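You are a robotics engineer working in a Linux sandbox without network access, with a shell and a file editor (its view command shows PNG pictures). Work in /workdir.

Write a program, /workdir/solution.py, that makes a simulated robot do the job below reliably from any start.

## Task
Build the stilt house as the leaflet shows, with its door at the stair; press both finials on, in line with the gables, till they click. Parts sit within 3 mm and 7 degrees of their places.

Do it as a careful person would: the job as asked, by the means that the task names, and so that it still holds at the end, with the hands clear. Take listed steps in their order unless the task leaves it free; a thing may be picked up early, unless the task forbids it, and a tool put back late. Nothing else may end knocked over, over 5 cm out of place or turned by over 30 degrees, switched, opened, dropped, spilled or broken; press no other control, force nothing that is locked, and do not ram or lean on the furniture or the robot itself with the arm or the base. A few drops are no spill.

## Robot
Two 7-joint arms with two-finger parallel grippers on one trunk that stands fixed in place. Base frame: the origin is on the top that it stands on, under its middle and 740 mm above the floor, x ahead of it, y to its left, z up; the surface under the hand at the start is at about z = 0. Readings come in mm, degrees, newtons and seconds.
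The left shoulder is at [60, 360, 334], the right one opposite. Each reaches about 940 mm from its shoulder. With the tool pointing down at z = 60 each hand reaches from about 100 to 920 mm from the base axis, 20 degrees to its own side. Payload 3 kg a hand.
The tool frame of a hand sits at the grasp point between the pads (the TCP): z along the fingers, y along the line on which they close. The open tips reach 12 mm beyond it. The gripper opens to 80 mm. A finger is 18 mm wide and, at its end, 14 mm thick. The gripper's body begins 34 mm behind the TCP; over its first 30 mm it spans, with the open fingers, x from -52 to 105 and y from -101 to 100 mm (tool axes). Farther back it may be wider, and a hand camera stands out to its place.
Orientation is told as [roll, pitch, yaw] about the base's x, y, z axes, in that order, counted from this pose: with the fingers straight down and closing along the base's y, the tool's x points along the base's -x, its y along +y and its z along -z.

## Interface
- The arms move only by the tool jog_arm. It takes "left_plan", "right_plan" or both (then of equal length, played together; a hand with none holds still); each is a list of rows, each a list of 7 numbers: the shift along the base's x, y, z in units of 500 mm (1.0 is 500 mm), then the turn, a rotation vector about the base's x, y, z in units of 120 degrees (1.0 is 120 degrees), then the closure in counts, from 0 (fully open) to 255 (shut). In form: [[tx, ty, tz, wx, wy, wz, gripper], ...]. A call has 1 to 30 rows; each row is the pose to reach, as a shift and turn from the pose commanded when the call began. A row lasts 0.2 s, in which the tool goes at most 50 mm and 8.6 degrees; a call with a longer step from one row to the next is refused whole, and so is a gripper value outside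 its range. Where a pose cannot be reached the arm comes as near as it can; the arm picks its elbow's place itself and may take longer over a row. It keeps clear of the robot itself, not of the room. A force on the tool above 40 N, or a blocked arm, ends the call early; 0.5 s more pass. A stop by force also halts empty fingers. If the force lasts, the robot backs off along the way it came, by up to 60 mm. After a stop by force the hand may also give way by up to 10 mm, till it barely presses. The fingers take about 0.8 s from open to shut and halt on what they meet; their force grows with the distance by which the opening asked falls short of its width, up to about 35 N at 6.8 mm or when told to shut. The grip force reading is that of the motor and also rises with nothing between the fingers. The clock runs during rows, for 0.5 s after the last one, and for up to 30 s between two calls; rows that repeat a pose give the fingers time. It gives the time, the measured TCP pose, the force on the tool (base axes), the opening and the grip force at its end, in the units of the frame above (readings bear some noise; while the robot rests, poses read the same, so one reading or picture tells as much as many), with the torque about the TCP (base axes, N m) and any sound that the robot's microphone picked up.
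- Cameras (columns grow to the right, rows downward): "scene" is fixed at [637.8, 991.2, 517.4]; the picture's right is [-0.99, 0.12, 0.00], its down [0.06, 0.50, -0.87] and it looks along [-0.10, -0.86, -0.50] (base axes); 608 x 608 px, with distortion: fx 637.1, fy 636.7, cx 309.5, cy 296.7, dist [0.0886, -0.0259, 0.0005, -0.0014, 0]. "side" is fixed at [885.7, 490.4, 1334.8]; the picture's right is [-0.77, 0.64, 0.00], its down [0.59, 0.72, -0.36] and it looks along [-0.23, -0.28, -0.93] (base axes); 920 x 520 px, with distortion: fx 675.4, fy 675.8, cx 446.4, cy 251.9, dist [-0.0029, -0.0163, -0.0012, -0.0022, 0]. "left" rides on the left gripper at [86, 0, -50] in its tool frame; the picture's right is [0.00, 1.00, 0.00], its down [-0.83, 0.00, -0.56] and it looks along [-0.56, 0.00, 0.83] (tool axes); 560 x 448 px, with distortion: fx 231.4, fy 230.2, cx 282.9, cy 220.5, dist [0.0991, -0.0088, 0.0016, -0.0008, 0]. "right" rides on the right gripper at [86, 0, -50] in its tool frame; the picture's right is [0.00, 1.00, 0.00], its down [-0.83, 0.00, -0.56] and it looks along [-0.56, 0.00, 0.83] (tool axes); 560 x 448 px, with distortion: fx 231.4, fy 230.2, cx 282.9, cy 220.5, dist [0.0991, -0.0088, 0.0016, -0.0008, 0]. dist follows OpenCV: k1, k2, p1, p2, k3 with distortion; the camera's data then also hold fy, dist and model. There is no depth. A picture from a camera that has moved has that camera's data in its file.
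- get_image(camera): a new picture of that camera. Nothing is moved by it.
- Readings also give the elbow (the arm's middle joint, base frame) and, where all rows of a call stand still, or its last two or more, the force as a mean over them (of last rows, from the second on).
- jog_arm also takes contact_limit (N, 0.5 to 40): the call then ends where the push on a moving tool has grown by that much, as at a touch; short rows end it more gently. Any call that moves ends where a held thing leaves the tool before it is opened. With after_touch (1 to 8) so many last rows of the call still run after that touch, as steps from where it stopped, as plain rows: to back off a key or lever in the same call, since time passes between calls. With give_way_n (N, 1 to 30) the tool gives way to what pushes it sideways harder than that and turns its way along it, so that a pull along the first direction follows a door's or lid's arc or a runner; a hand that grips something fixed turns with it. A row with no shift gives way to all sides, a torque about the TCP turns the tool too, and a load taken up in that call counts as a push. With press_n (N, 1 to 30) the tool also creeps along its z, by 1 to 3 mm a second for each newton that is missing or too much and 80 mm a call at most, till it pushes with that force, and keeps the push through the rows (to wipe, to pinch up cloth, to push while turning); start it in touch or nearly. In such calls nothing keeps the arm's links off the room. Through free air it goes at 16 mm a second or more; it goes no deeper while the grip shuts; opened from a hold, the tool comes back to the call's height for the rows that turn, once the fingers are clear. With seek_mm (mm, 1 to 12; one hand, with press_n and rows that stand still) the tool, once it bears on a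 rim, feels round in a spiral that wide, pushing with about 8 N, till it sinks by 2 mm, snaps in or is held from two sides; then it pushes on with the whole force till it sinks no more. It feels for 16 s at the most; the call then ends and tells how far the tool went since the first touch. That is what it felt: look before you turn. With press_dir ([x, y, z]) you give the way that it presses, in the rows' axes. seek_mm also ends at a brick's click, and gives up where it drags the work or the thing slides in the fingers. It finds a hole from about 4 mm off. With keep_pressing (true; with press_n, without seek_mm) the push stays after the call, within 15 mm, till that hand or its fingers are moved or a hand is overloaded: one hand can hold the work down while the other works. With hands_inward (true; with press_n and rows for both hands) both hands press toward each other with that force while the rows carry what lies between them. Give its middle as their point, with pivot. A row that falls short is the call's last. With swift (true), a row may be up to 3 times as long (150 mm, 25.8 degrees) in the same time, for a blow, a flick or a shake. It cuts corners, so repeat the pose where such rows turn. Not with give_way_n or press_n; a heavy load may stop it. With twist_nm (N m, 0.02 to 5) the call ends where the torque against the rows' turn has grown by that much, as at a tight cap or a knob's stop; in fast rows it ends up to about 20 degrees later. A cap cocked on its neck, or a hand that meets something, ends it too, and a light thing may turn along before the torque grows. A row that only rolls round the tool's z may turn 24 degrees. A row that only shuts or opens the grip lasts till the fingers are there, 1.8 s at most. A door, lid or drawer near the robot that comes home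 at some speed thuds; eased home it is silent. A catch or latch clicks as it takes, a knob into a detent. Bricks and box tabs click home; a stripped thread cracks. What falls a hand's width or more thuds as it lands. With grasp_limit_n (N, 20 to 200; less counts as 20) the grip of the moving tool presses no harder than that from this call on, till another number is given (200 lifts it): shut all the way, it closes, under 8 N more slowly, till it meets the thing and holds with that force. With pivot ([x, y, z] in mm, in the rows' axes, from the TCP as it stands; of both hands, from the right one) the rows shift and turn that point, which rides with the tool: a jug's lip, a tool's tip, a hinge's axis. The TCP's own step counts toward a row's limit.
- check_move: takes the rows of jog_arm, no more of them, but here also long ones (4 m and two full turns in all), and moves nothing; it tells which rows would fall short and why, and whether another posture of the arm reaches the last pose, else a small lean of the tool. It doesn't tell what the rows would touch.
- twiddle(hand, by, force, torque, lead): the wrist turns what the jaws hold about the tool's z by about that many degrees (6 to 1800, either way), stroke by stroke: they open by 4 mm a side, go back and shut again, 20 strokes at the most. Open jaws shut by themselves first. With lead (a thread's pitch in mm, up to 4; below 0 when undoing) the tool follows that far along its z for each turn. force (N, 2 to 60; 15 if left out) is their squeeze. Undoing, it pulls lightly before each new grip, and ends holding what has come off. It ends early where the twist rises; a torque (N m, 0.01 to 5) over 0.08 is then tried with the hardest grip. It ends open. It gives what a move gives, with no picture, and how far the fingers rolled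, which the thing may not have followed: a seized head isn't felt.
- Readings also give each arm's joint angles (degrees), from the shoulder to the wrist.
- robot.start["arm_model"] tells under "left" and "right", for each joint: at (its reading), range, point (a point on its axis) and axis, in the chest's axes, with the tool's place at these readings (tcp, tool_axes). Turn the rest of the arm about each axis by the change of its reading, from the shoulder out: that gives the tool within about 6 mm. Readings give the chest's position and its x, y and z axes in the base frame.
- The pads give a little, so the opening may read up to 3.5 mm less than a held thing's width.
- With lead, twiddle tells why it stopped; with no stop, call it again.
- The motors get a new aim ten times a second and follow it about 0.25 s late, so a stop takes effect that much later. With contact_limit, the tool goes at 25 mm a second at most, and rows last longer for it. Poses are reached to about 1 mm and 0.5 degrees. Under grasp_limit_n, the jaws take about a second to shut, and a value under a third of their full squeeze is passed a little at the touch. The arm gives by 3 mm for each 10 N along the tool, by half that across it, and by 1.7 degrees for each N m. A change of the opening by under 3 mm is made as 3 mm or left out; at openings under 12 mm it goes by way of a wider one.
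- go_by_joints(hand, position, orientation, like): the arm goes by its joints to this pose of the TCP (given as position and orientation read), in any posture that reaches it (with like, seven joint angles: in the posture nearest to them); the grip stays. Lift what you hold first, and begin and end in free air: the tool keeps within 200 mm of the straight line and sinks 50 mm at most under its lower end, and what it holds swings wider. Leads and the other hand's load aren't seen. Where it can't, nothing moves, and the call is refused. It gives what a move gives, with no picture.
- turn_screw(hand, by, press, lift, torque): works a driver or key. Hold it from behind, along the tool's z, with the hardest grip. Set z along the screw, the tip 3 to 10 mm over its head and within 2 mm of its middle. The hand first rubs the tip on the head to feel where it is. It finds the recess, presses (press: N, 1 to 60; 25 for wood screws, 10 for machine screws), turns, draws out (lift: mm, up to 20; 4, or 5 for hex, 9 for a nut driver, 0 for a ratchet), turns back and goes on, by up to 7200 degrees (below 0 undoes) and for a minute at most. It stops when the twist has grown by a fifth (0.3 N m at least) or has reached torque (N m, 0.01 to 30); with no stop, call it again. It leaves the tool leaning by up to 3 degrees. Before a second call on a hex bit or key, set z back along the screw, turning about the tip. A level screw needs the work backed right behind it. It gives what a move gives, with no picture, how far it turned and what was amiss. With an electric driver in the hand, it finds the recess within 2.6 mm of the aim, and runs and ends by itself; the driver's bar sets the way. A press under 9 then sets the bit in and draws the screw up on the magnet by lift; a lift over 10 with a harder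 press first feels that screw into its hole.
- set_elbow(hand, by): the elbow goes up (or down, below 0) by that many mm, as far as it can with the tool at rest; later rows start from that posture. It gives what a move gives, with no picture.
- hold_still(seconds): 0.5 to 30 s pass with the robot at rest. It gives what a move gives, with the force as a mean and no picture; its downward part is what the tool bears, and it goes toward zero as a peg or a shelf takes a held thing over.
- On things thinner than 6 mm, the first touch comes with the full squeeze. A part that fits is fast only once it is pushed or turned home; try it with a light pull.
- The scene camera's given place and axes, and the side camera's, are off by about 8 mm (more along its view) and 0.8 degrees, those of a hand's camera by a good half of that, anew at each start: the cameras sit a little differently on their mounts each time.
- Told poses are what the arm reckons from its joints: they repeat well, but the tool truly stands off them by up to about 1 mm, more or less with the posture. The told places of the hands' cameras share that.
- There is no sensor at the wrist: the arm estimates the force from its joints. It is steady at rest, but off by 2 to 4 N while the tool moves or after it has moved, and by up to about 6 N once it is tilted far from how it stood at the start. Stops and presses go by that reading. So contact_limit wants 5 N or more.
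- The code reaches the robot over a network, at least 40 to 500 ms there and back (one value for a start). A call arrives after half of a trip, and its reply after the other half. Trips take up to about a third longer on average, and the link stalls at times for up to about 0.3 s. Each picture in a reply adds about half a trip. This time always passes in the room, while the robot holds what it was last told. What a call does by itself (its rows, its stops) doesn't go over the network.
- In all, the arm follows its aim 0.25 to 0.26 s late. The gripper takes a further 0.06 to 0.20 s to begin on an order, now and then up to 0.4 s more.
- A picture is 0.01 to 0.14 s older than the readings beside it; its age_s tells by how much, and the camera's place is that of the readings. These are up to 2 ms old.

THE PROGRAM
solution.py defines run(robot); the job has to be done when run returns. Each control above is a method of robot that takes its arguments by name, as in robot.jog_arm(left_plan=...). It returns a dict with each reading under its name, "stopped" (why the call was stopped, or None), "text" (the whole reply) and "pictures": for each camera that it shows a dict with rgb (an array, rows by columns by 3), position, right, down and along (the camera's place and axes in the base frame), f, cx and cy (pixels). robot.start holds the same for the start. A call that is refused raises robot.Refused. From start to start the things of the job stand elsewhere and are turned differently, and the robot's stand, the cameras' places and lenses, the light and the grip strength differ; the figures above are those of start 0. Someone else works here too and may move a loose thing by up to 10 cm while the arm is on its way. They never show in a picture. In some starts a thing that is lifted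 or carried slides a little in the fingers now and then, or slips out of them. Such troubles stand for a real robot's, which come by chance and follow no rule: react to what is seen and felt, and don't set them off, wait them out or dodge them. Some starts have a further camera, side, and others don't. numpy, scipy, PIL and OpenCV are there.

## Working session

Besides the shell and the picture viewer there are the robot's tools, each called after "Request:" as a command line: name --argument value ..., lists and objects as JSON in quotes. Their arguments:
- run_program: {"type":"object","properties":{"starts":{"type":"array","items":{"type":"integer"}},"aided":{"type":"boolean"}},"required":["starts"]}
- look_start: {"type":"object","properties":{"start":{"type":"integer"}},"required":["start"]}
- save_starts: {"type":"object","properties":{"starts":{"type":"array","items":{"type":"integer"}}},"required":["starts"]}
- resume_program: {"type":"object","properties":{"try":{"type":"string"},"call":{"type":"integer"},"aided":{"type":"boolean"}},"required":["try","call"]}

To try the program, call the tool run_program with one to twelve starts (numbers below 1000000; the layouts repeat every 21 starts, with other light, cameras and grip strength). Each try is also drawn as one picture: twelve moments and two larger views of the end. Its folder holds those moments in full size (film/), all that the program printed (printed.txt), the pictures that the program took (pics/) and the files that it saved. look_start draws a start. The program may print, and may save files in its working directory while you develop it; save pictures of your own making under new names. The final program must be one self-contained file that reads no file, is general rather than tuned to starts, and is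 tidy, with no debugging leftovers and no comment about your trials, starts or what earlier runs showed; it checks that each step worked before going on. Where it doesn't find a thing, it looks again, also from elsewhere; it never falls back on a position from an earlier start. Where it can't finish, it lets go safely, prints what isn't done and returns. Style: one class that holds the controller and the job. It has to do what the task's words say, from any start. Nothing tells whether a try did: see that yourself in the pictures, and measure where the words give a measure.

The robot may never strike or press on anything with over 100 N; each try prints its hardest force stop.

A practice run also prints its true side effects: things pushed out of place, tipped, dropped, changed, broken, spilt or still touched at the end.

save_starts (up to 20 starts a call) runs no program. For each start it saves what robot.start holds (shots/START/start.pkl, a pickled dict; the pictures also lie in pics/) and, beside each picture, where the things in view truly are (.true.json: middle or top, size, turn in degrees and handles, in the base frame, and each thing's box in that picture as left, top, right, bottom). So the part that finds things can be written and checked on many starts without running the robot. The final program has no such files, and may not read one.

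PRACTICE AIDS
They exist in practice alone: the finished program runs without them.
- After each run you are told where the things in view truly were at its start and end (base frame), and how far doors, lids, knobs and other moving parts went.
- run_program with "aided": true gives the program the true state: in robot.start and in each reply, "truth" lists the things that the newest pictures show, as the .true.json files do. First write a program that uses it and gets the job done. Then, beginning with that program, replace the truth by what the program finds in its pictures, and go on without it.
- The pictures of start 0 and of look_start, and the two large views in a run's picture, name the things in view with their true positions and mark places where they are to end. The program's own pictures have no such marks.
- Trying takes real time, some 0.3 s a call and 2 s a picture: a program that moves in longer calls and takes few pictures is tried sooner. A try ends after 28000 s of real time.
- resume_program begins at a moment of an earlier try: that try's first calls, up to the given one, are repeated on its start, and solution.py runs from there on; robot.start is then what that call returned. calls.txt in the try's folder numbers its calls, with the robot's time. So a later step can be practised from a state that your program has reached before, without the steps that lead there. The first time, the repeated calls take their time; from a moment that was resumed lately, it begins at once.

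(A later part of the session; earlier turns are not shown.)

```bash
cd /workdir && python - <<'E'
p='/workdir/src/p0_head.py'; s=open(p).read()
s=s.replace('''    COLOURS = ("any", "grey", "pale", "green", "tan", "yellow", "teal", "brown")
''','''    # The ranges of hue and of saturation, where the table counts as white.
    TINTS = {"any": (0, 0, 1, 0), "grey": (-60, 300, 0, 0.14), "pale": (28, 65, 0.12, 0.33),
             "green": (80, 135, 0.2, 1), "teal": (140, 195, 0.2, 1), "red": (-12, 12, 0.4, 1),
             "brown": (8, 31, 0.28, 0.8), "tan": (30, 39.5, 0.3, 0.55), "yellow": (38.5, 52, 0.36, 1)}
    COLOURS = list(TINTS)
    DEPTH_GRID = 4
''')
open(p,'w').write(s)
p='/workdir/src/p2_shapes.py'; s=open(p).read()
s=s.replace('''return "brown" if point[2] < 82.1 and normal[2] > -0.1 else "any"''','''return "red" if point[2] < 82.1 and normal[2] > -0.1 else "any"''')
s=s.replace('''paint, step=2.5, colour="brown")''','''paint, step=2.5, colour="red")''')
s=s.replace('''                               colour="relief")

    def roof''','''                               colour="grey")

    def roof''')
i=s.index('    def leaflet_shape')
s=s[:i]+'''    def leaflet_shape(self):
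        solids = [self.prism([(-96, 0), (96, 0), (-55, 264), (-60, 264)], -210, 210, 1)]
        face = self.pose((96, 0, 0), (0, -29.8, 0)) @ self.pose(turn=(69.3, 69.3, 69.3))
        prints = [("red", 127, 56, 24), ("red", -25, 64, 12), ("red", 153, 149, 10),
                  ("green", -150, 228, 16), ("green", -50, 208, 14), ("green", -152, 116, 14),
                  ("green", 50, 206, 12), ("green", 152, 204, 10)]

        def paint(point, normal):
            place = self.carry(inv(face), point)[:2]
            gap, colour = min((norm(place - (x, y)) - size, tint) for tint, x, y, size in prints)
            facing = normal @ face[:3, 2] > 0.9
            return colour if facing and gap < 0 else "grey" if facing and gap > 40 else "any"

        outlines = [self.rectangle(127, 47.5, 68, 69), self.rectangle(127.5, 56.5, 53, 43)]
        lines = [(self.carry(face, self.on_plane(outline, 0)), face[:3, 2]) for outline in outlines]
        return self.make_shape(solids, paint, lines, step=4, colour="red")

'''
s=s.replace('''        corners = np.vstack(solids)
''','''        painted = np.nonzero(colours)[0]
        ranks = [np.count_nonzero(colours[:k] == colours[k]) for k in painted]
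        spots = painted[np.argsort(ranks, kind="stable")]
        corners = np.vstack(solids)
''')
s=s.replace("edges=edges, skin=skin, colours=colours, corners=corners,","edges=edges, skin=skin[spots], colours=colours[spots],\n                      corners=corners,")
open(p,'w').write(s)
E
cat > src/p6_search.py <<'E'
    # ------------------------------------------------------------------ finding things

    def balance_white(self, view):
        """Takes the colour that the table has in a camera as its white."""
        grid = np.mgrid[250:700:12, -400:650:12, 0:1].reshape(3, -1).T.astype(float)
        pixels = self.project(view, self.carry(inv(self.camera(view)), grid))
        x, y = pixels[self.in_picture(view, pixels)].astype(int).T
        colours = view.image[y, x] + 1
        view.arm.white = np.median(colours / colours[:, 1:2], axis=0).astype(np.float32)

    def maps(self, view):
        """Where a picture has each colour, and edges in eight directions; coarse and fine."""
        if view.maps is None:
            if view.arm.white is None:
                self.balance_white(view)
            hue, saturation, value = cv2.split(
                cv2.cvtColor(view.image / view.arm.white, cv2.COLOR_RGB2HSV))
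            hue = (hue + 60) % 360 - 60
            tints = [(low <= hue) & (hue <= high) & (pale <= saturation) & (saturation <= deep)
                     for low, high, pale, deep in self.TINTS.values()]
            smooth = cv2.GaussianBlur(view.image, (0, 0), 0.7) * 150 / np.median(value)
            down, right = np.gradient(smooth, axis=(0, 1))
            slopes = np.array([norm(right * np.sin(angle) - down * np.cos(angle), axis=2)
                               for angle in np.arange(8, dtype=np.float32) * np.pi / 8])
            edges = np.clip((slopes - 0.7 * np.roll(slopes, 4, axis=0) - 2) / 7, 0, 1)
            view.tints, view.relief = np.array(tints), edges.max(axis=0) > 0.5
            tints = np.array(tints, np.float32)
            view.maps = [(np.uint8(255 * uniform_filter(tints, (1, size, size)).clip(0, 1)),
                          np.uint8(255 * uniform_filter(maximum_filter(edges, (1, size - 2, size - 2)),
                                                        (1, size, size)).clip(0, 1)))
                         for size in (7, 3)]
        return view.maps

    def rays(self, view, pixels):
        """The directions of pixels in the base frame, one unit deep."""
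        flat = (pixels - view.centre) / view.focus
        flat = cv2.undistortPoints(flat[:, None], np.eye(3), view.lens)[:, 0]
        return np.column_stack([flat, np.ones(len(flat))]) @ self.camera(view)[:3, :3].T

    def depths(self, view, things):
        """A coarse map of the depth at which the robot or a known thing is seen."""
        height, width = view.image.shape[:2]
        grid = np.mgrid[:height:self.DEPTH_GRID, :width:self.DEPTH_GRID] + self.DEPTH_GRID / 2
        ends = self.camera(view)[:3, 3] + 2000 * self.rays(view, grid.reshape(2, -1).T[:, ::-1])
        return 2000 * self.sight(view, ends, things).reshape(grid.shape[1:])

    def guesses(self, shape, rests, view, depths, count):
        """Poses that bring some spot of a shape onto some unexplained pixel of its colour."""
        self.maps(view)
        colour = self.COLOURS.index(shape.colour)
        free = ~maximum_filter(np.isfinite(depths), 3)
        cue = view.tints[colour] & (view.relief if shape.colour == "grey" else True)
        y, x = np.nonzero(cue)
        pixels = np.column_stack([x, y])[free[y // self.DEPTH_GRID, x // self.DEPTH_GRID]]
        if len(pixels) < 5:
            return np.zeros((0, 4, 4))
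        rays = self.rays(view, self.random.choice(pixels, count).astype(float))
        poses = self.pose(turn=np.outer(self.random.uniform(0, 360, count), (0, 0, 1)))
        poses = poses @ self.random.choice(rests, count)
        spots = self.random.choice(shape.skin[shape.colours == colour, :3], count)
        spots = np.einsum("nij,nj->ni", poses[:, :3, :3], spots) + poses[:, :3, 3]
        origin = self.camera(view)[:3, 3]
        lengths = (spots[:, 2] - origin[2]) / rays[:, 2]
        poses[:, :3, 3] += origin + rays * lengths[:, None] - spots
        return poses[lengths > 0]

    def sample(self, view, depths, seen, points):
        """Pixel columns and rows of a shape's points at many poses, and which of them are in sight."""
        points = points @ seen[:, :3, :3].transpose(0, 2, 1) + seen[:, None, :3, 3]
        pixels = self.project(view, points)
        inside = self.in_picture(view, pixels)
        x, y = (np.round(pixels[..., k] * inside).astype(int) for k in (0, 1))
        inside &= depths[y // self.DEPTH_GRID, x // self.DEPTH_GRID] > points[..., 2] - 4
        return x, y, inside, points

    def scores(self, shape, poses, views, depths, level):
        """How well the colours and the edges of the pictures suit a shape at each of many poses."""
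        skin, colours = shape.skin[:60 + 60 * level], shape.colours[:60 + 60 * level]
        edges = shape.edges[:150 + 250 * level]
        groups = (colours[:, None] == np.unique(colours)).astype(float)
        tint, tinted, edge, edged = 0, 0, 0, 0
        for view, depth in zip(views, depths):
            tint_map, edge_map = self.maps(view)[level]
            seen = inv(self.camera(view)) @ poses
            origins = inv(seen)[:, None, :3, 3]
            x, y, inside, _ = self.sample(view, depth, seen, skin[:, :3])
            inside &= (self.unit(origins - skin[:, :3]) * skin[:, 3:]).sum(axis=2) > 0.2
            tint += (tint_map[colours, y, x] * inside) @ groups / 255
            tinted += inside @ groups
            x, y, inside, points = self.sample(view, depth, seen, edges[:, :3])
            inside &= self.shown(edges, self.unit(origins - edges[:, :3]))
            along = edges[:, 3:6] @ seen[:, :3, :3].transpose(0, 2, 1)
            along = along[..., :2] - points[..., :2] / points[..., 2:] * along[..., 2:]
            direction = np.round(np.arctan2(along[..., 1], along[..., 0]) * 8 / np.pi).astype(int)
            edge += (edge_map[direction % 8, y, x] * inside).sum(axis=1) / 255
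            edged += inside.sum(axis=1)
        return (tint / (tinted + 2)).mean(axis=1) * edge / (edged + 0.08 * len(edges))

    def alike(self, shape, pose, poses):
        """Which of the poses are about the same as the first."""
        shifts = norm((poses - pose)[:, :3] @ np.append(shape.middle, 1), axis=1)
        return (shifts < 0.4 * shape.radius) & (norm((poses - pose)[:, :3, :3], axis=(1, 2)) < 0.7)

    def best_poses(self, shape, poses, scores, count):
        best, scores = [], scores.copy()
        while len(best) < count and scores.max() > 0:
            best.append(poses[scores.argmax()])
            scores[self.alike(shape, best[-1], poses)] = 0
        return np.array(best).reshape(-1, 4, 4)

    def search(self, kind, views, rests, allowed, tries=1500):
        """The likeliest poses of a thing that rests in one of the given ways at an allowed place."""
        shape = self.shapes[kind]
        depths = [self.depths(view, self.things) for view in views]
        poses = np.vstack([self.guesses(shape, rests, view, depth, tries)
                           for view, depth in zip(views, depths)])
        poses = poses[allowed(poses[:, :3] @ np.append(shape.middle, 1))]
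        for level, count, jitter in ((0, 24, 7), (0, 16, 4), (0, 10, 2.5), (1, 6, 1.2), (1, 4, 0)):
            if len(poses):
                scores = np.concatenate([self.scores(shape, part, views, depths, level)
                                         for part in np.array_split(poses, len(poses) // 500 + 1)])
                poses = self.best_poses(shape, poses, scores, count)
            if len(poses) and jitter:
                copies = np.repeat(poses, 40, axis=0)
                noise = self.random.normal(0, jitter, (2, len(copies), 3))
                turns = noise[1] * (0, 0, min(3, 70 / shape.radius))
                poses = np.vstack([poses, self.moved(copies, noise[0] * (1, 1, 0), turns)])
        return poses

    def merit(self, thing, views):
        """How well a thing's edges and colours show where it is taken to be, from 0 to 1."""
        others = [thing] + [each for each in self.things if each is not thing]
        shape, hits, total, matches, counts = thing.shape, 0, 10, 0, 0
        skin, colours = shape.skin[:200], shape.colours[:200]
        groups = (colours[:, None] == np.unique(colours)).astype(float)
        for view in views:
            _, pixels, normals, weights = self.visible_edges(view, thing, others)
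            if len(pixels) < 5:
                continue
            gaps, strengths = self.nearest_edge(view, pixels, normals, 2)
            hits += weights @ (np.clip((strengths - 3) / 6, 0, 1) * np.exp(-(gaps / 0.9) ** 2))
            total += weights.sum()
            points = self.carry(thing.pose, skin[:, :3])
            pixels = self.project(view, self.carry(inv(self.camera(view)), points))
            towards = self.unit(self.camera(view)[:3, 3] - points) @ thing.pose[:3, :3]
            inside = self.in_picture(view, pixels) & ((towards * skin[:, 3:]).sum(axis=1) > 0.3)
            inside &= self.sight(view, points, others) > 1
            x, y = np.round(pixels * inside[:, None]).astype(int).T
            self.maps(view)
            matches += (view.tints[colours, y, x] & inside) @ groups
            counts += inside @ groups
        return hits / total * np.mean((matches + 1) / (counts + 2))

    def on_table(self, places):
        return (places[:, 0] > 80) & (places[:, 0] < 900) & (abs(places[:, 1] - 150) < 620)

    def clashes(self, thing):
        """Whether a thing would reach into a known one."""
        points = self.carry(thing.pose, thing.shape.cloud[::5])
        return any(np.any([self.depth_in(planes, self.carry(inv(each.pose), points)) > 2
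                           for planes in each.shape.planes], axis=0).mean() > 0.05
                   for each in self.things if each is not thing)

    def find(self, kind, views, rests, allowed=None, tries=1500):
        """The best thing of a kind that the views show and that is not known yet, with its merit."""
        best, best_merit = None, 0
        for pose in self.search(kind, views, rests, allowed or self.on_table, tries):
            thing = self.make_thing(kind, pose)
            self.fit(views, [(thing, self.spread((3, 3, 0.5), (0.2, 0.2, 6)))], reaches=(3, 2, 2, 1.5))
            merit = 0 if self.clashes(thing) else self.merit(thing, views)
            if merit > best_merit:
                best, best_merit = thing, merit
        return best, best_merit

E
cat >> dev/off.py <<'E'
def err(b,t,T):
    sym={'stilt':4,'floor':2,'roof':2,'gable':2,'window wall':2,'door wall':2,'finial':2,'jar':36}.get(t.kind,1); best=None
    for o in T:
        if o.kind==t.kind:
            for k in range(sym):
                s,r=b.difference(o.pose@b.spun(360*k/sym),t.pose); s=b.middle(t)-b.middle(o); e=(norm(s)+norm(r),s,r)
                if best is None or e[0]<best[0]: best=e
    return best[1],best[2]
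E
sed -i "s/    if k=='finial': T=T@b.pose(turn=(0,90,0))/    if k=='finial': T=T@b.pose(turn=(0,90,0))\n    if k=='leaflet': T=T@b.spun(-90)/" dev/off.py
cat > /tmp/t4.py <<'E'
import sys; sys.path.insert(0,'/workdir/dev')
from off import *
I=np.eye(4)
for f in [SURV[int(a)] for a in sys.argv[1:]]:
    b,V,T=cal_survey(f); out=[]; t00=time.time()
    R={'stilt':b.raised(I,6),'gable':b.raised(I,16),'window wall':b.raised(I,16),'door wall':b.raised(I,16),'finial':b.pose((0,0,8),(0,90,0))}
    for kind,n,vs in(('board',1,range(6)),('leaflet',1,range(6)),('roof',1,range(2,6)),('floor',1,range(2,6)),('door wall',1,(0,1,3)),('window wall',1,(0,1,3)),('gable',2,(0,1,3)),('stilt',4,(0,1,3)),('jar',1,range(2,6)),('finial',2,range(2,6)),('stair',1,range(2,6))):
        for k in range(n+1):
            t0=time.time(); t,m=b.find(kind,[V[i] for i in vs],np.array([R.get(kind,I)]))
            if k==n: out.append(f'(x {m:.2f});'); break
            if t is None: out.append(f'{kind} NONE'); continue
            s,r=err(b,t,T); b.things.append(t); out.append(f'{kind} {m:.2f} e{norm(s):.1f}/{norm(r):.0f}'+(' BAD' if norm(s)>4 or norm(r)>8 else ''))
    print(f[-20:-11],round(time.time()-t00),' '.join(out),flush=True)
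E
python /tmp/t4.py 0 1
```

```text
07_start0 38 board 0.78 e0.9/0 (x 0.14); leaflet 0.37 e2.0/1 (x 0.13); roof 0.78 e0.6/0 (x 0.00); floor 0.82 e1.1/0 (x 0.06); door wall 0.46 e54.0/0 BAD (x 0.42); window wall 0.37 e55.9/0 BAD (x 0.53); gable 0.64 e1.2/0 gable 0.33 e1.4/0 (x 0.13); stilt 0.46 e0.9/2 stilt 0.42 e1.3/11 BAD stilt 0.39 e1.1/3 stilt 0.40 e1.1/6 (x 0.00); jar 0.58 e0.6/0 (x 0.00); finial 0.71 e1.4/0 finial 0.64 e1.2/0 (x 0.24); stair 0.81 e1.1/0 (x 0.34);
7_start11 39 board 0.80 e0.9/0 (x 0.28); leaflet 0.39 e1.3/1 (x 0.11); roof 0.84 e0.9/0 (x 0.04); floor 0.82 e0.9/0 (x 0.06); door wall 0.49 e55.3/0 BAD (x 0.49); window wall 0.50 e1.0/1 (x 0.38); gable 0.67 e0.7/0 gable 0.32 e0.8/1 (x 0.67); stilt 0.37 e0.6/1 stilt 0.37 e0.6/6 stilt 0.39 e0.4/1 stilt 0.37 e0.8/8 BAD (x 0.24); jar 0.62 e0.9/3 (x 0.00); finial 0.63 e0.5/0 finial 0.56 e0.6/1 (x 0.04); stair 0.67 e0.8/1 (x 0.67);
```

```bash
cd /workdir && python -m cProfile -s tottime /tmp/t4.py 2 | head -28
```

```text
7_start19 39 board 0.80 e0.7/0 (x 0.13); leaflet 0.37 e2.6/0 (x 0.11); roof 0.84 e0.9/0 (x 0.00); floor 0.82 e0.9/0 (x 0.00); door wall 0.59 e1.3/0 (x 0.31); window wall 0.32 e1.1/1 (x 0.00); gable 0.69 e1.7/0 gable 0.64 e1.7/0 (x 0.63); stilt 0.48 e1.2/6 stilt 0.48 e1.3/9 BAD stilt 0.46 e1.5/10 BAD stilt 0.46 e1.0/1 (x 0.47); jar 0.49 e2.9/1 (x 0.01); finial 0.71 e0.9/0 finial 0.62 e1.0/1 (x 0.02); stair 0.72 e0.5/0 (x 0.72);
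         4205896 function calls (4190645 primitive calls) in 40.131 seconds

   Ordered by: internal time

   ncalls  tottime  percall  cumtime  percall filename:lineno(function)
   235086   12.151    0.000   12.151    0.000 {method 'reduce' of 'numpy.ufunc' objects}
      392    6.904    0.018   25.613    0.065 sol_off.py:774(scores)
    13657    5.041    0.000    5.330    0.000 sol_off.py:536(project)
     3190    2.687    0.001    8.479    0.003 sol_off.py:765(sample)
    10344    2.274    0.000    6.806    0.001 sol_off.py:563(solid_entry)
    10749    1.384    0.000    5.095    0.000 sol_off.py:599(<genexpr>)
    21727    0.996    0.000    1.568    0.000 sol_off.py:554(ball_entry)
     8724    0.759    0.000    3.768    0.000 sol_off.py:65(unit)
    84170    0.724    0.000    3.800    0.000 _linalg.py:2623(norm)
     5151    0.553    0.000    0.553    0.000 {remap}
     1717    0.520    0.000    1.221    0.001 sol_off.py:616(nearest_edge)
    35915    0.448    0.000    0.711    0.000 _linalg.py:557(inv)
     5505    0.423    0.000    0.423    0.000 sol_off.py:548(in_picture)
     9570    0.269    0.000    0.541    0.000 sol_off.py:770(<genexpr>)
     3583    0.260    0.000    5.391    0.002 sol_off.py:596(shown)
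       48    0.250    0.005    0.250    0.005 {built-in method scipy.ndimage._nd_image.uniform_filter1d}
    56114    0.245    0.000    0.245    0.000 sol_off.py:54(carry)
     2417    0.243    0.000    8.918    0.004 sol_off.py:576(sight)
    13657    0.240    0.000    0.254    0.000 shape_base.py:380(stack)
    56222    0.214    0.000    0.214    0.000 {method 'astype' of 'numpy.ndarray' objects}
     1542    0.199    0.000    0.447    0.000 sol_off.py:797(alike)
     8332    0.155    0.000    0.155    0.000 {method 'round' of 'numpy.ndarray' objects}
```

```bash
cd /workdir && python - <<'E'
p='/workdir/src/p5_views.py'; s=open(p).read()
s=s.replace('''        ways, middles = ends - origin, balls[:, :3] - origin
        squares, along = (ways * ways).sum(axis=1)[:, None], ways @ middles.T
        room = along ** 2 - squares * ((middles * middles).sum(axis=1) - balls[:, 3] ** 2)
        entry = (along - np.sqrt(np.maximum(room, 0))) / squares
        return np.where((room > 0) & (entry > 0), entry, np.inf).min(axis=1)
''','''        ways, middles = ends - origin, balls[:, :3] - origin
        squares, along = (ways * ways) @ np.ones(3), middles @ ways.T
        room = along ** 2 - np.outer(norm(middles, axis=1) ** 2 - balls[:, 3] ** 2, squares)
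        entry = (along - np.sqrt(np.maximum(room, 0))) / squares
        return np.where((room > 0) & (entry > 0), entry, np.inf).min(axis=0)
''')
s=s.replace('''        origin, ends = self.carry(inv(pose), origin), self.carry(inv(pose), ends)
        first = np.full(len(ends), np.inf)
        for planes in solids:
            start = planes[:, :3] @ origin + planes[:, 3] + 0.15
            rates = (ends - origin) @ planes[:, :3].T + 1e-9
            shares = -start / rates
            entry = np.where(rates < 0, shares, -np.inf).max(axis=1)
            hit = (entry > 0) & (entry < np.where(rates > 0, shares, np.inf).min(axis=1))
''','''        ways, origin = ((ends - origin) @ pose[:3, :3]).T, self.carry(inv(pose), origin)
        first = np.full(len(ends), np.inf)
        for planes in solids:
            rates = planes[:, :3] @ ways + 1e-9
            shares = -(planes[:, :3] @ origin + planes[:, 3] + 0.15)[:, None] / rates
            entry = np.where(rates < 0, shares, -np.inf).max(axis=0)
            hit = (entry > 0) & (entry < np.where(rates > 0, shares, np.inf).min(axis=0))
''')
s=s.replace('''    @staticmethod
    def shown(edges, towards):
        """Which edges show from these directions: outlines, sharp creases and painted lines."""
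        first, second = ((towards * edges[:, k:k + 3]).sum(axis=-1) for k in (6, 9))
''','''    @staticmethod
    def facing(points, normals, origins):
        """About the cosine between each normal and the way from its point to each origin."""
        distances = norm(origins - points.mean(axis=0), axis=-1, keepdims=True)
        return (origins @ normals.T - (points * normals).sum(axis=1)) / distances

    def shown(self, edges, origins):
        """Which edges show from these places: outlines, sharp creases and painted lines."""
        first, second = (self.facing(edges[:, :3], edges[:, k:k + 3], origins) for k in (6, 9))
''')
s=s.replace("edges[self.shown(edges, self.unit(inv(seen)[:3, 3] - edges[:, :3]))]","edges[self.shown(edges, inv(seen)[:3, 3])]")
s=s.replace('''        k1, k2, p1, p2, k3 = view.lens
        stretch = 1 + square * (k1 + square * (k2 + square * k3))
        flat = np.stack([x * stretch + 2 * p1 * x * y + p2 * (square + 2 * x * x),
                         y * stretch + 2 * p2 * x * y + p1 * (square + 2 * y * y)], axis=-1)
        return np.where(square[..., None] < 3, flat * view.focus + view.centre, -1e4)
''','''        k1, k2, p1, p2, k3, fx, fy, cx, cy = np.r_[view.lens, view.focus, view.centre].tolist()
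        stretch = 1 + square * (k1 + square * (k2 + square * k3)) + 2 * (p2 * x + p1 * y)
        columns = np.where(square < 3, (x * stretch + p2 * square) * fx + cx, -1e4)
        return np.stack([columns, (y * stretch + p1 * square) * fy + cy], axis=-1)
''')
open(p,'w').write(s)
p='/workdir/src/p6_search.py'; s=open(p).read()
s=s.replace('''        skin, colours = shape.skin[:60 + 60 * level], shape.colours[:60 + 60 * level]
        edges = shape.edges[:150 + 250 * level]
''','''        skin, colours = np.float32(shape.skin[:60 + 60 * level]), shape.colours[:60 + 60 * level]
        edges = np.float32(shape.edges[:100 + 250 * level])
''')
s=s.replace('''            seen = inv(self.camera(view)) @ poses
            origins = inv(seen)[:, None, :3, 3]
''','''            seen = np.float32(inv(self.camera(view)) @ poses)
            origins = inv(seen)[:, :3, 3]
''')
s=s.replace("inside &= (self.unit(origins - skin[:, :3]) * skin[:, 3:]).sum(axis=2) > 0.2","inside &= self.facing(skin[:, :3], skin[:, 3:], origins) > 0.2")
s=s.replace("self.shown(edges, self.unit(origins - edges[:, :3]))","self.shown(edges, origins)")
s=s.replace('''points = points @ seen[:, :3, :3].transpose(0, 2, 1) + seen[:, None, :3, 3]
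''','''points = (seen[:, :3, :3] @ points.T + seen[:, :3, 3:]).transpose(0, 2, 1)
''')
s=s.replace('''            along = edges[:, 3:6] @ seen[:, :3, :3].transpose(0, 2, 1)
            along = along[..., :2] - points[..., :2] / points[..., 2:] * along[..., 2:]
            direction = np.round(np.arctan2(along[..., 1], along[..., 0]) * 8 / np.pi).astype(int)
''','''            along = seen[:, :3, :3] @ edges[:, 3:6].T
            right, down = (along[:, k] * points[..., 2] - along[:, 2] * points[..., k] for k in (0, 1))
            direction = np.round(np.arctan2(down, right) * 8 / np.pi).astype(int)
''')
s=s.replace('''            towards = self.unit(self.camera(view)[:3, 3] - points) @ thing.pose[:3, :3]
            inside = self.in_picture(view, pixels) & ((towards * skin[:, 3:]).sum(axis=1) > 0.3)
            inside &= self.sight(view, points, others) > 1
''','''            origin = (inv(thing.pose) @ self.camera(view))[:3, 3]
            inside = self.in_picture(view, pixels) & (self.sight(view, points, others) > 1)
            inside &= self.facing(skin[:, :3], skin[:, 3:], origin) > 0.3
''')
s=s.replace('''        points = self.carry(thing.pose, thing.shape.cloud[::5])
        return any(np.any([self.depth_in(planes, self.carry(inv(each.pose), points)) > 2
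                           for planes in each.shape.planes], axis=0).mean() > 0.05
                   for each in self.things if each is not thing)
''','''        points = self.carry(thing.pose, thing.shape.skin[:200, :3] - 2 * thing.shape.skin[:200, 3:])
        return any(self.covered(each.shape.planes, self.carry(inv(each.pose), points)).mean() > 0.15
                   for each in self.things if each is not thing)
''')
open(p,'w').write(s)
p='/workdir/src/p1_geometry.py'; s=open(p).read()
s=s.replace("return -(points @ planes[:, :3].T + planes[:, 3]).max(axis=1)","return -(planes[:, :3] @ points.T + planes[:, 3:]).max(axis=0)")
open(p,'w').write(s)
E
(python /tmp/t4.py 0 1 2 3 4 5 > /tmp/o1 & python /tmp/t4.py 6 7 8 9 10 > /tmp/o2; wait); cat /tmp/o1 /tmp/o2
```

```text
07_start0 16 board 0.78 e0.8/0 (x 0.14); leaflet 0.37 e2.0/1 (x 0.13); roof 0.78 e0.6/0 (x 0.00); floor 0.82 e1.5/0 (x 0.06); door wall 0.46 e54.0/0 BAD (x 0.44); window wall 0.32 e56.0/0 BAD (x 0.00); gable 0.63 e1.2/0 gable 0.33 e1.4/0 (x 0.14); stilt 0.45 e0.9/1 stilt 0.41 e1.4/3 stilt 0.38 e1.3/0 stilt 0.38 e1.1/7 (x 0.10); jar 0.62 e0.6/3 (x 0.00); finial 0.71 e1.4/0 finial 0.63 e1.2/0 (x 0.00); stair 0.81 e1.1/0 (x 0.32);
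7_start11 17 board 0.80 e0.9/0 (x 0.00); leaflet 0.39 e1.4/1 (x 0.11); roof 0.84 e0.9/0 (x 0.04); floor 0.82 e0.9/0 (x 0.06); door wall 0.49 e55.3/0 BAD (x 0.48); window wall 0.36 e55.1/0 BAD (x 0.00); gable 0.66 e0.8/0 gable 0.33 e0.7/0 (x 0.00); stilt 0.39 e0.5/3 stilt 0.39 e0.6/0 stilt 0.34 e0.8/3 stilt 0.31 e0.6/3 (x 0.25); jar 0.67 e1.0/2 (x 0.00); finial 0.67 e0.7/0 finial 0.57 e0.6/1 (x 0.04); stair 0.67 e0.8/1 (x 0.00);
7_start19 17 board 0.80 e0.7/0 (x 0.17); leaflet 0.37 e2.5/0 (x 0.11); roof 0.84 e0.9/0 (x 0.00); floor 0.82 e0.9/0 (x 0.00); door wall 0.60 e1.3/0 (x 0.33); window wall 0.32 e2.9/0 (x 0.00); gable 0.67 e1.7/0 gable 0.35 e1.6/0 (x 0.00); stilt 0.47 e1.1/6 stilt 0.46 e1.0/5 stilt 0.46 e1.2/4 stilt 0.46 e1.0/0 (x 0.00); jar 0.49 e2.6/3 (x 0.01); finial 0.71 e0.9/0 finial 0.61 e1.1/0 (x 0.01); stair 0.72 e0.6/0 (x 0.19);
8_start44 17 board 0.78 e0.9/0 (x 0.12); leaflet 0.36 e1.5/0 (x 0.09); roof 0.82 e0.9/0 (x 0.03); floor 0.82 e1.2/0 (x 0.08); door wall 0.46 e54.0/0 BAD (x 0.42); window wall 0.34 e55.7/0 BAD (x 0.00); gable 0.64 e1.1/0 gable 0.33 e1.6/0 (x 0.08); stilt 0.42 e1.6/0 stilt 0.36 e1.6/5 stilt 0.40 e1.2/2 stilt 0.36 e1.9/9 BAD (x 0.07); jar 0.64 e0.8/5 (x 0.00); finial 0.67 e0.3/1 finial 0.64 e0.4/1 (x 0.01); stair 0.61 e0.2/0 (x 0.25);
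8_start47 16 board 0.79 e1.1/0 (x 0.16); leaflet 0.38 e2.0/0 (x 0.10); roof 0.83 e0.6/0 (x 0.00); floor 0.85 e0.5/0 (x 0.00); door wall 0.58 e1.9/0 (x 0.56); window wall 0.59 e1.8/0 (x 0.00); gable 0.72 e1.7/0 gable 0.35 e1.4/0 (x 0.21); stilt 0.47 e1.7/0 stilt 0.45 e1.7/1 stilt 0.46 e1.5/1 stilt 0.41 e1.8/3 (x 0.12); jar 0.63 e0.6/4 (x 0.00); finial 0.66 e0.7/1 finial 0.64 e1.1/0 (x 0.02); stair 0.82 e1.1/1 (x 0.27);
8_start48 12 board 0.77 e1.2/0 (x 0.11); leaflet 0.41 e1.5/1 (x 0.07); roof 0.76 e0.6/0 (x 0.05); floor 0.84 e0.8/1 (x 0.06); door wall 0.63 e0.9/0 (x 0.57); window wall 0.61 e1.1/0 (x 0.00); gable 0.72 e1.4/0 gable 0.35 e2.1/0 (x 0.09); stilt 0.48 e0.9/1 stilt 0.47 e0.8/1 stilt 0.42 e1.4/1 stilt 0.40 e1.7/5 (x 0.18); jar 0.62 e1.1/4 (x 0.00); finial 0.63 e0.9/1 finial 0.60 e0.5/0 (x 0.00); stair 0.47 e11.0/1 BAD (x 0.00);
8_start52 16 board 0.81 e1.1/0 (x 0.12); leaflet 0.31 e1.0/1 (x 0.11); roof 0.85 e0.9/0 (x 0.00); floor 0.82 e1.2/0 (x 0.07); door wall 0.53 e1.4/0 (x 0.42); window wall 0.45 e1.4/0 (x 0.00); gable 0.71 e1.4/0 gable 0.34 e1.4/0 (x 0.06); stilt 0.52 e1.3/5 stilt 0.50 e1.3/2 stilt 0.47 e1.3/1 stilt 0.43 e1.3/9 BAD (x 0.00); jar 0.70 e1.6/4 (x 0.00); finial 0.68 e0.8/0 finial 0.67 e0.9/0 (x 0.00); stair 0.85 e1.2/0 (x 0.28);
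8_start55 17 board 0.78 e1.5/0 (x 0.14); leaflet 0.40 e2.0/0 (x 0.12); roof 0.83 e1.3/0 (x 0.05); floor 0.84 e2.0/1 (x 0.13); door wall 0.51 e2.4/0 (x 0.51); window wall 0.56 e2.0/0 (x 0.00); gable 0.69 e1.7/0 gable 0.35 e1.5/0 (x 0.16); stilt 0.34 e2.6/7 stilt 0.41 e2.3/2 stilt 0.34 e2.0/1 stilt 0.35 e2.6/4 (x 0.18); jar 0.72 e1.7/1 (x 0.00); finial 0.72 e1.2/1 finial 0.63 e1.1/0 (x 0.03); stair 0.75 e2.7/0 (x 0.26);
8_start56 17 board 0.77 e1.0/0 (x 0.12); leaflet 0.33 e1.3/1 (x 0.11); roof 0.81 e0.7/0 (x 0.04); floor 0.80 e0.8/0 (x 0.06); door wall 0.53 e0.9/0 (x 0.53); window wall 0.58 e0.7/0 (x 0.00); gable 0.73 e0.4/0 gable 0.35 e0.6/0 (x 0.07); stilt 0.45 e1.2/0 stilt 0.38 e0.6/5 stilt 0.44 e1.0/3 stilt 0.41 e0.8/5 (x 0.10); jar 0.63 e0.9/2 (x 0.02); finial 0.68 e1.0/1 finial 0.67 e0.5/0 (x 0.01); stair 0.64 e0.7/0 (x 0.00);
8_start57 16 board 0.75 e1.4/1 (x 0.11); leaflet 0.37 e2.5/1 (x 0.10); roof 0.76 e1.2/0 (x 0.00); floor 0.84 e1.5/0 (x 0.00); door wall 0.42 e1.2/0 (x 0.39); window wall 0.40 e1.5/0 (x 0.00); gable 0.31 e2.0/0 gable 0.30 e2.1/0 (x 0.26); stilt 0.33 e0.6/0 stilt 0.35 e2.4/1 stilt 0.33 e1.2/2 stilt 0.31 e1.9/3 (x 0.10); jar 0.58 e1.7/4 (x 0.00); finial 0.76 e1.3/0 finial 0.65 e1.3/0 (x 0.02); stair NONE (x 0.00);
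8_start60 16 board 0.72 e0.7/0 (x 0.00); leaflet 0.33 e1.6/0 (x 0.19); roof 0.88 e1.0/0 (x 0.00); floor 0.71 e0.8/1 (x 0.06); door wall 0.49 e54.6/0 BAD (x 0.49); window wall 0.37 e55.6/1 BAD (x 0.00); gable 0.62 e0.7/0 gable 0.31 e1.1/0 (x 0.08); stilt 0.35 e0.7/5 stilt 0.36 e1.5/0 stilt 0.36 e1.4/0 stilt 0.32 e1.5/6 (x 0.12); jar 0.50 e0.4/3 (x 0.00); finial 0.51 e0.2/3 finial 0.52 e1.0/0 (x 0.01); stair 0.73 e1.1/0 (x 0.00);
```

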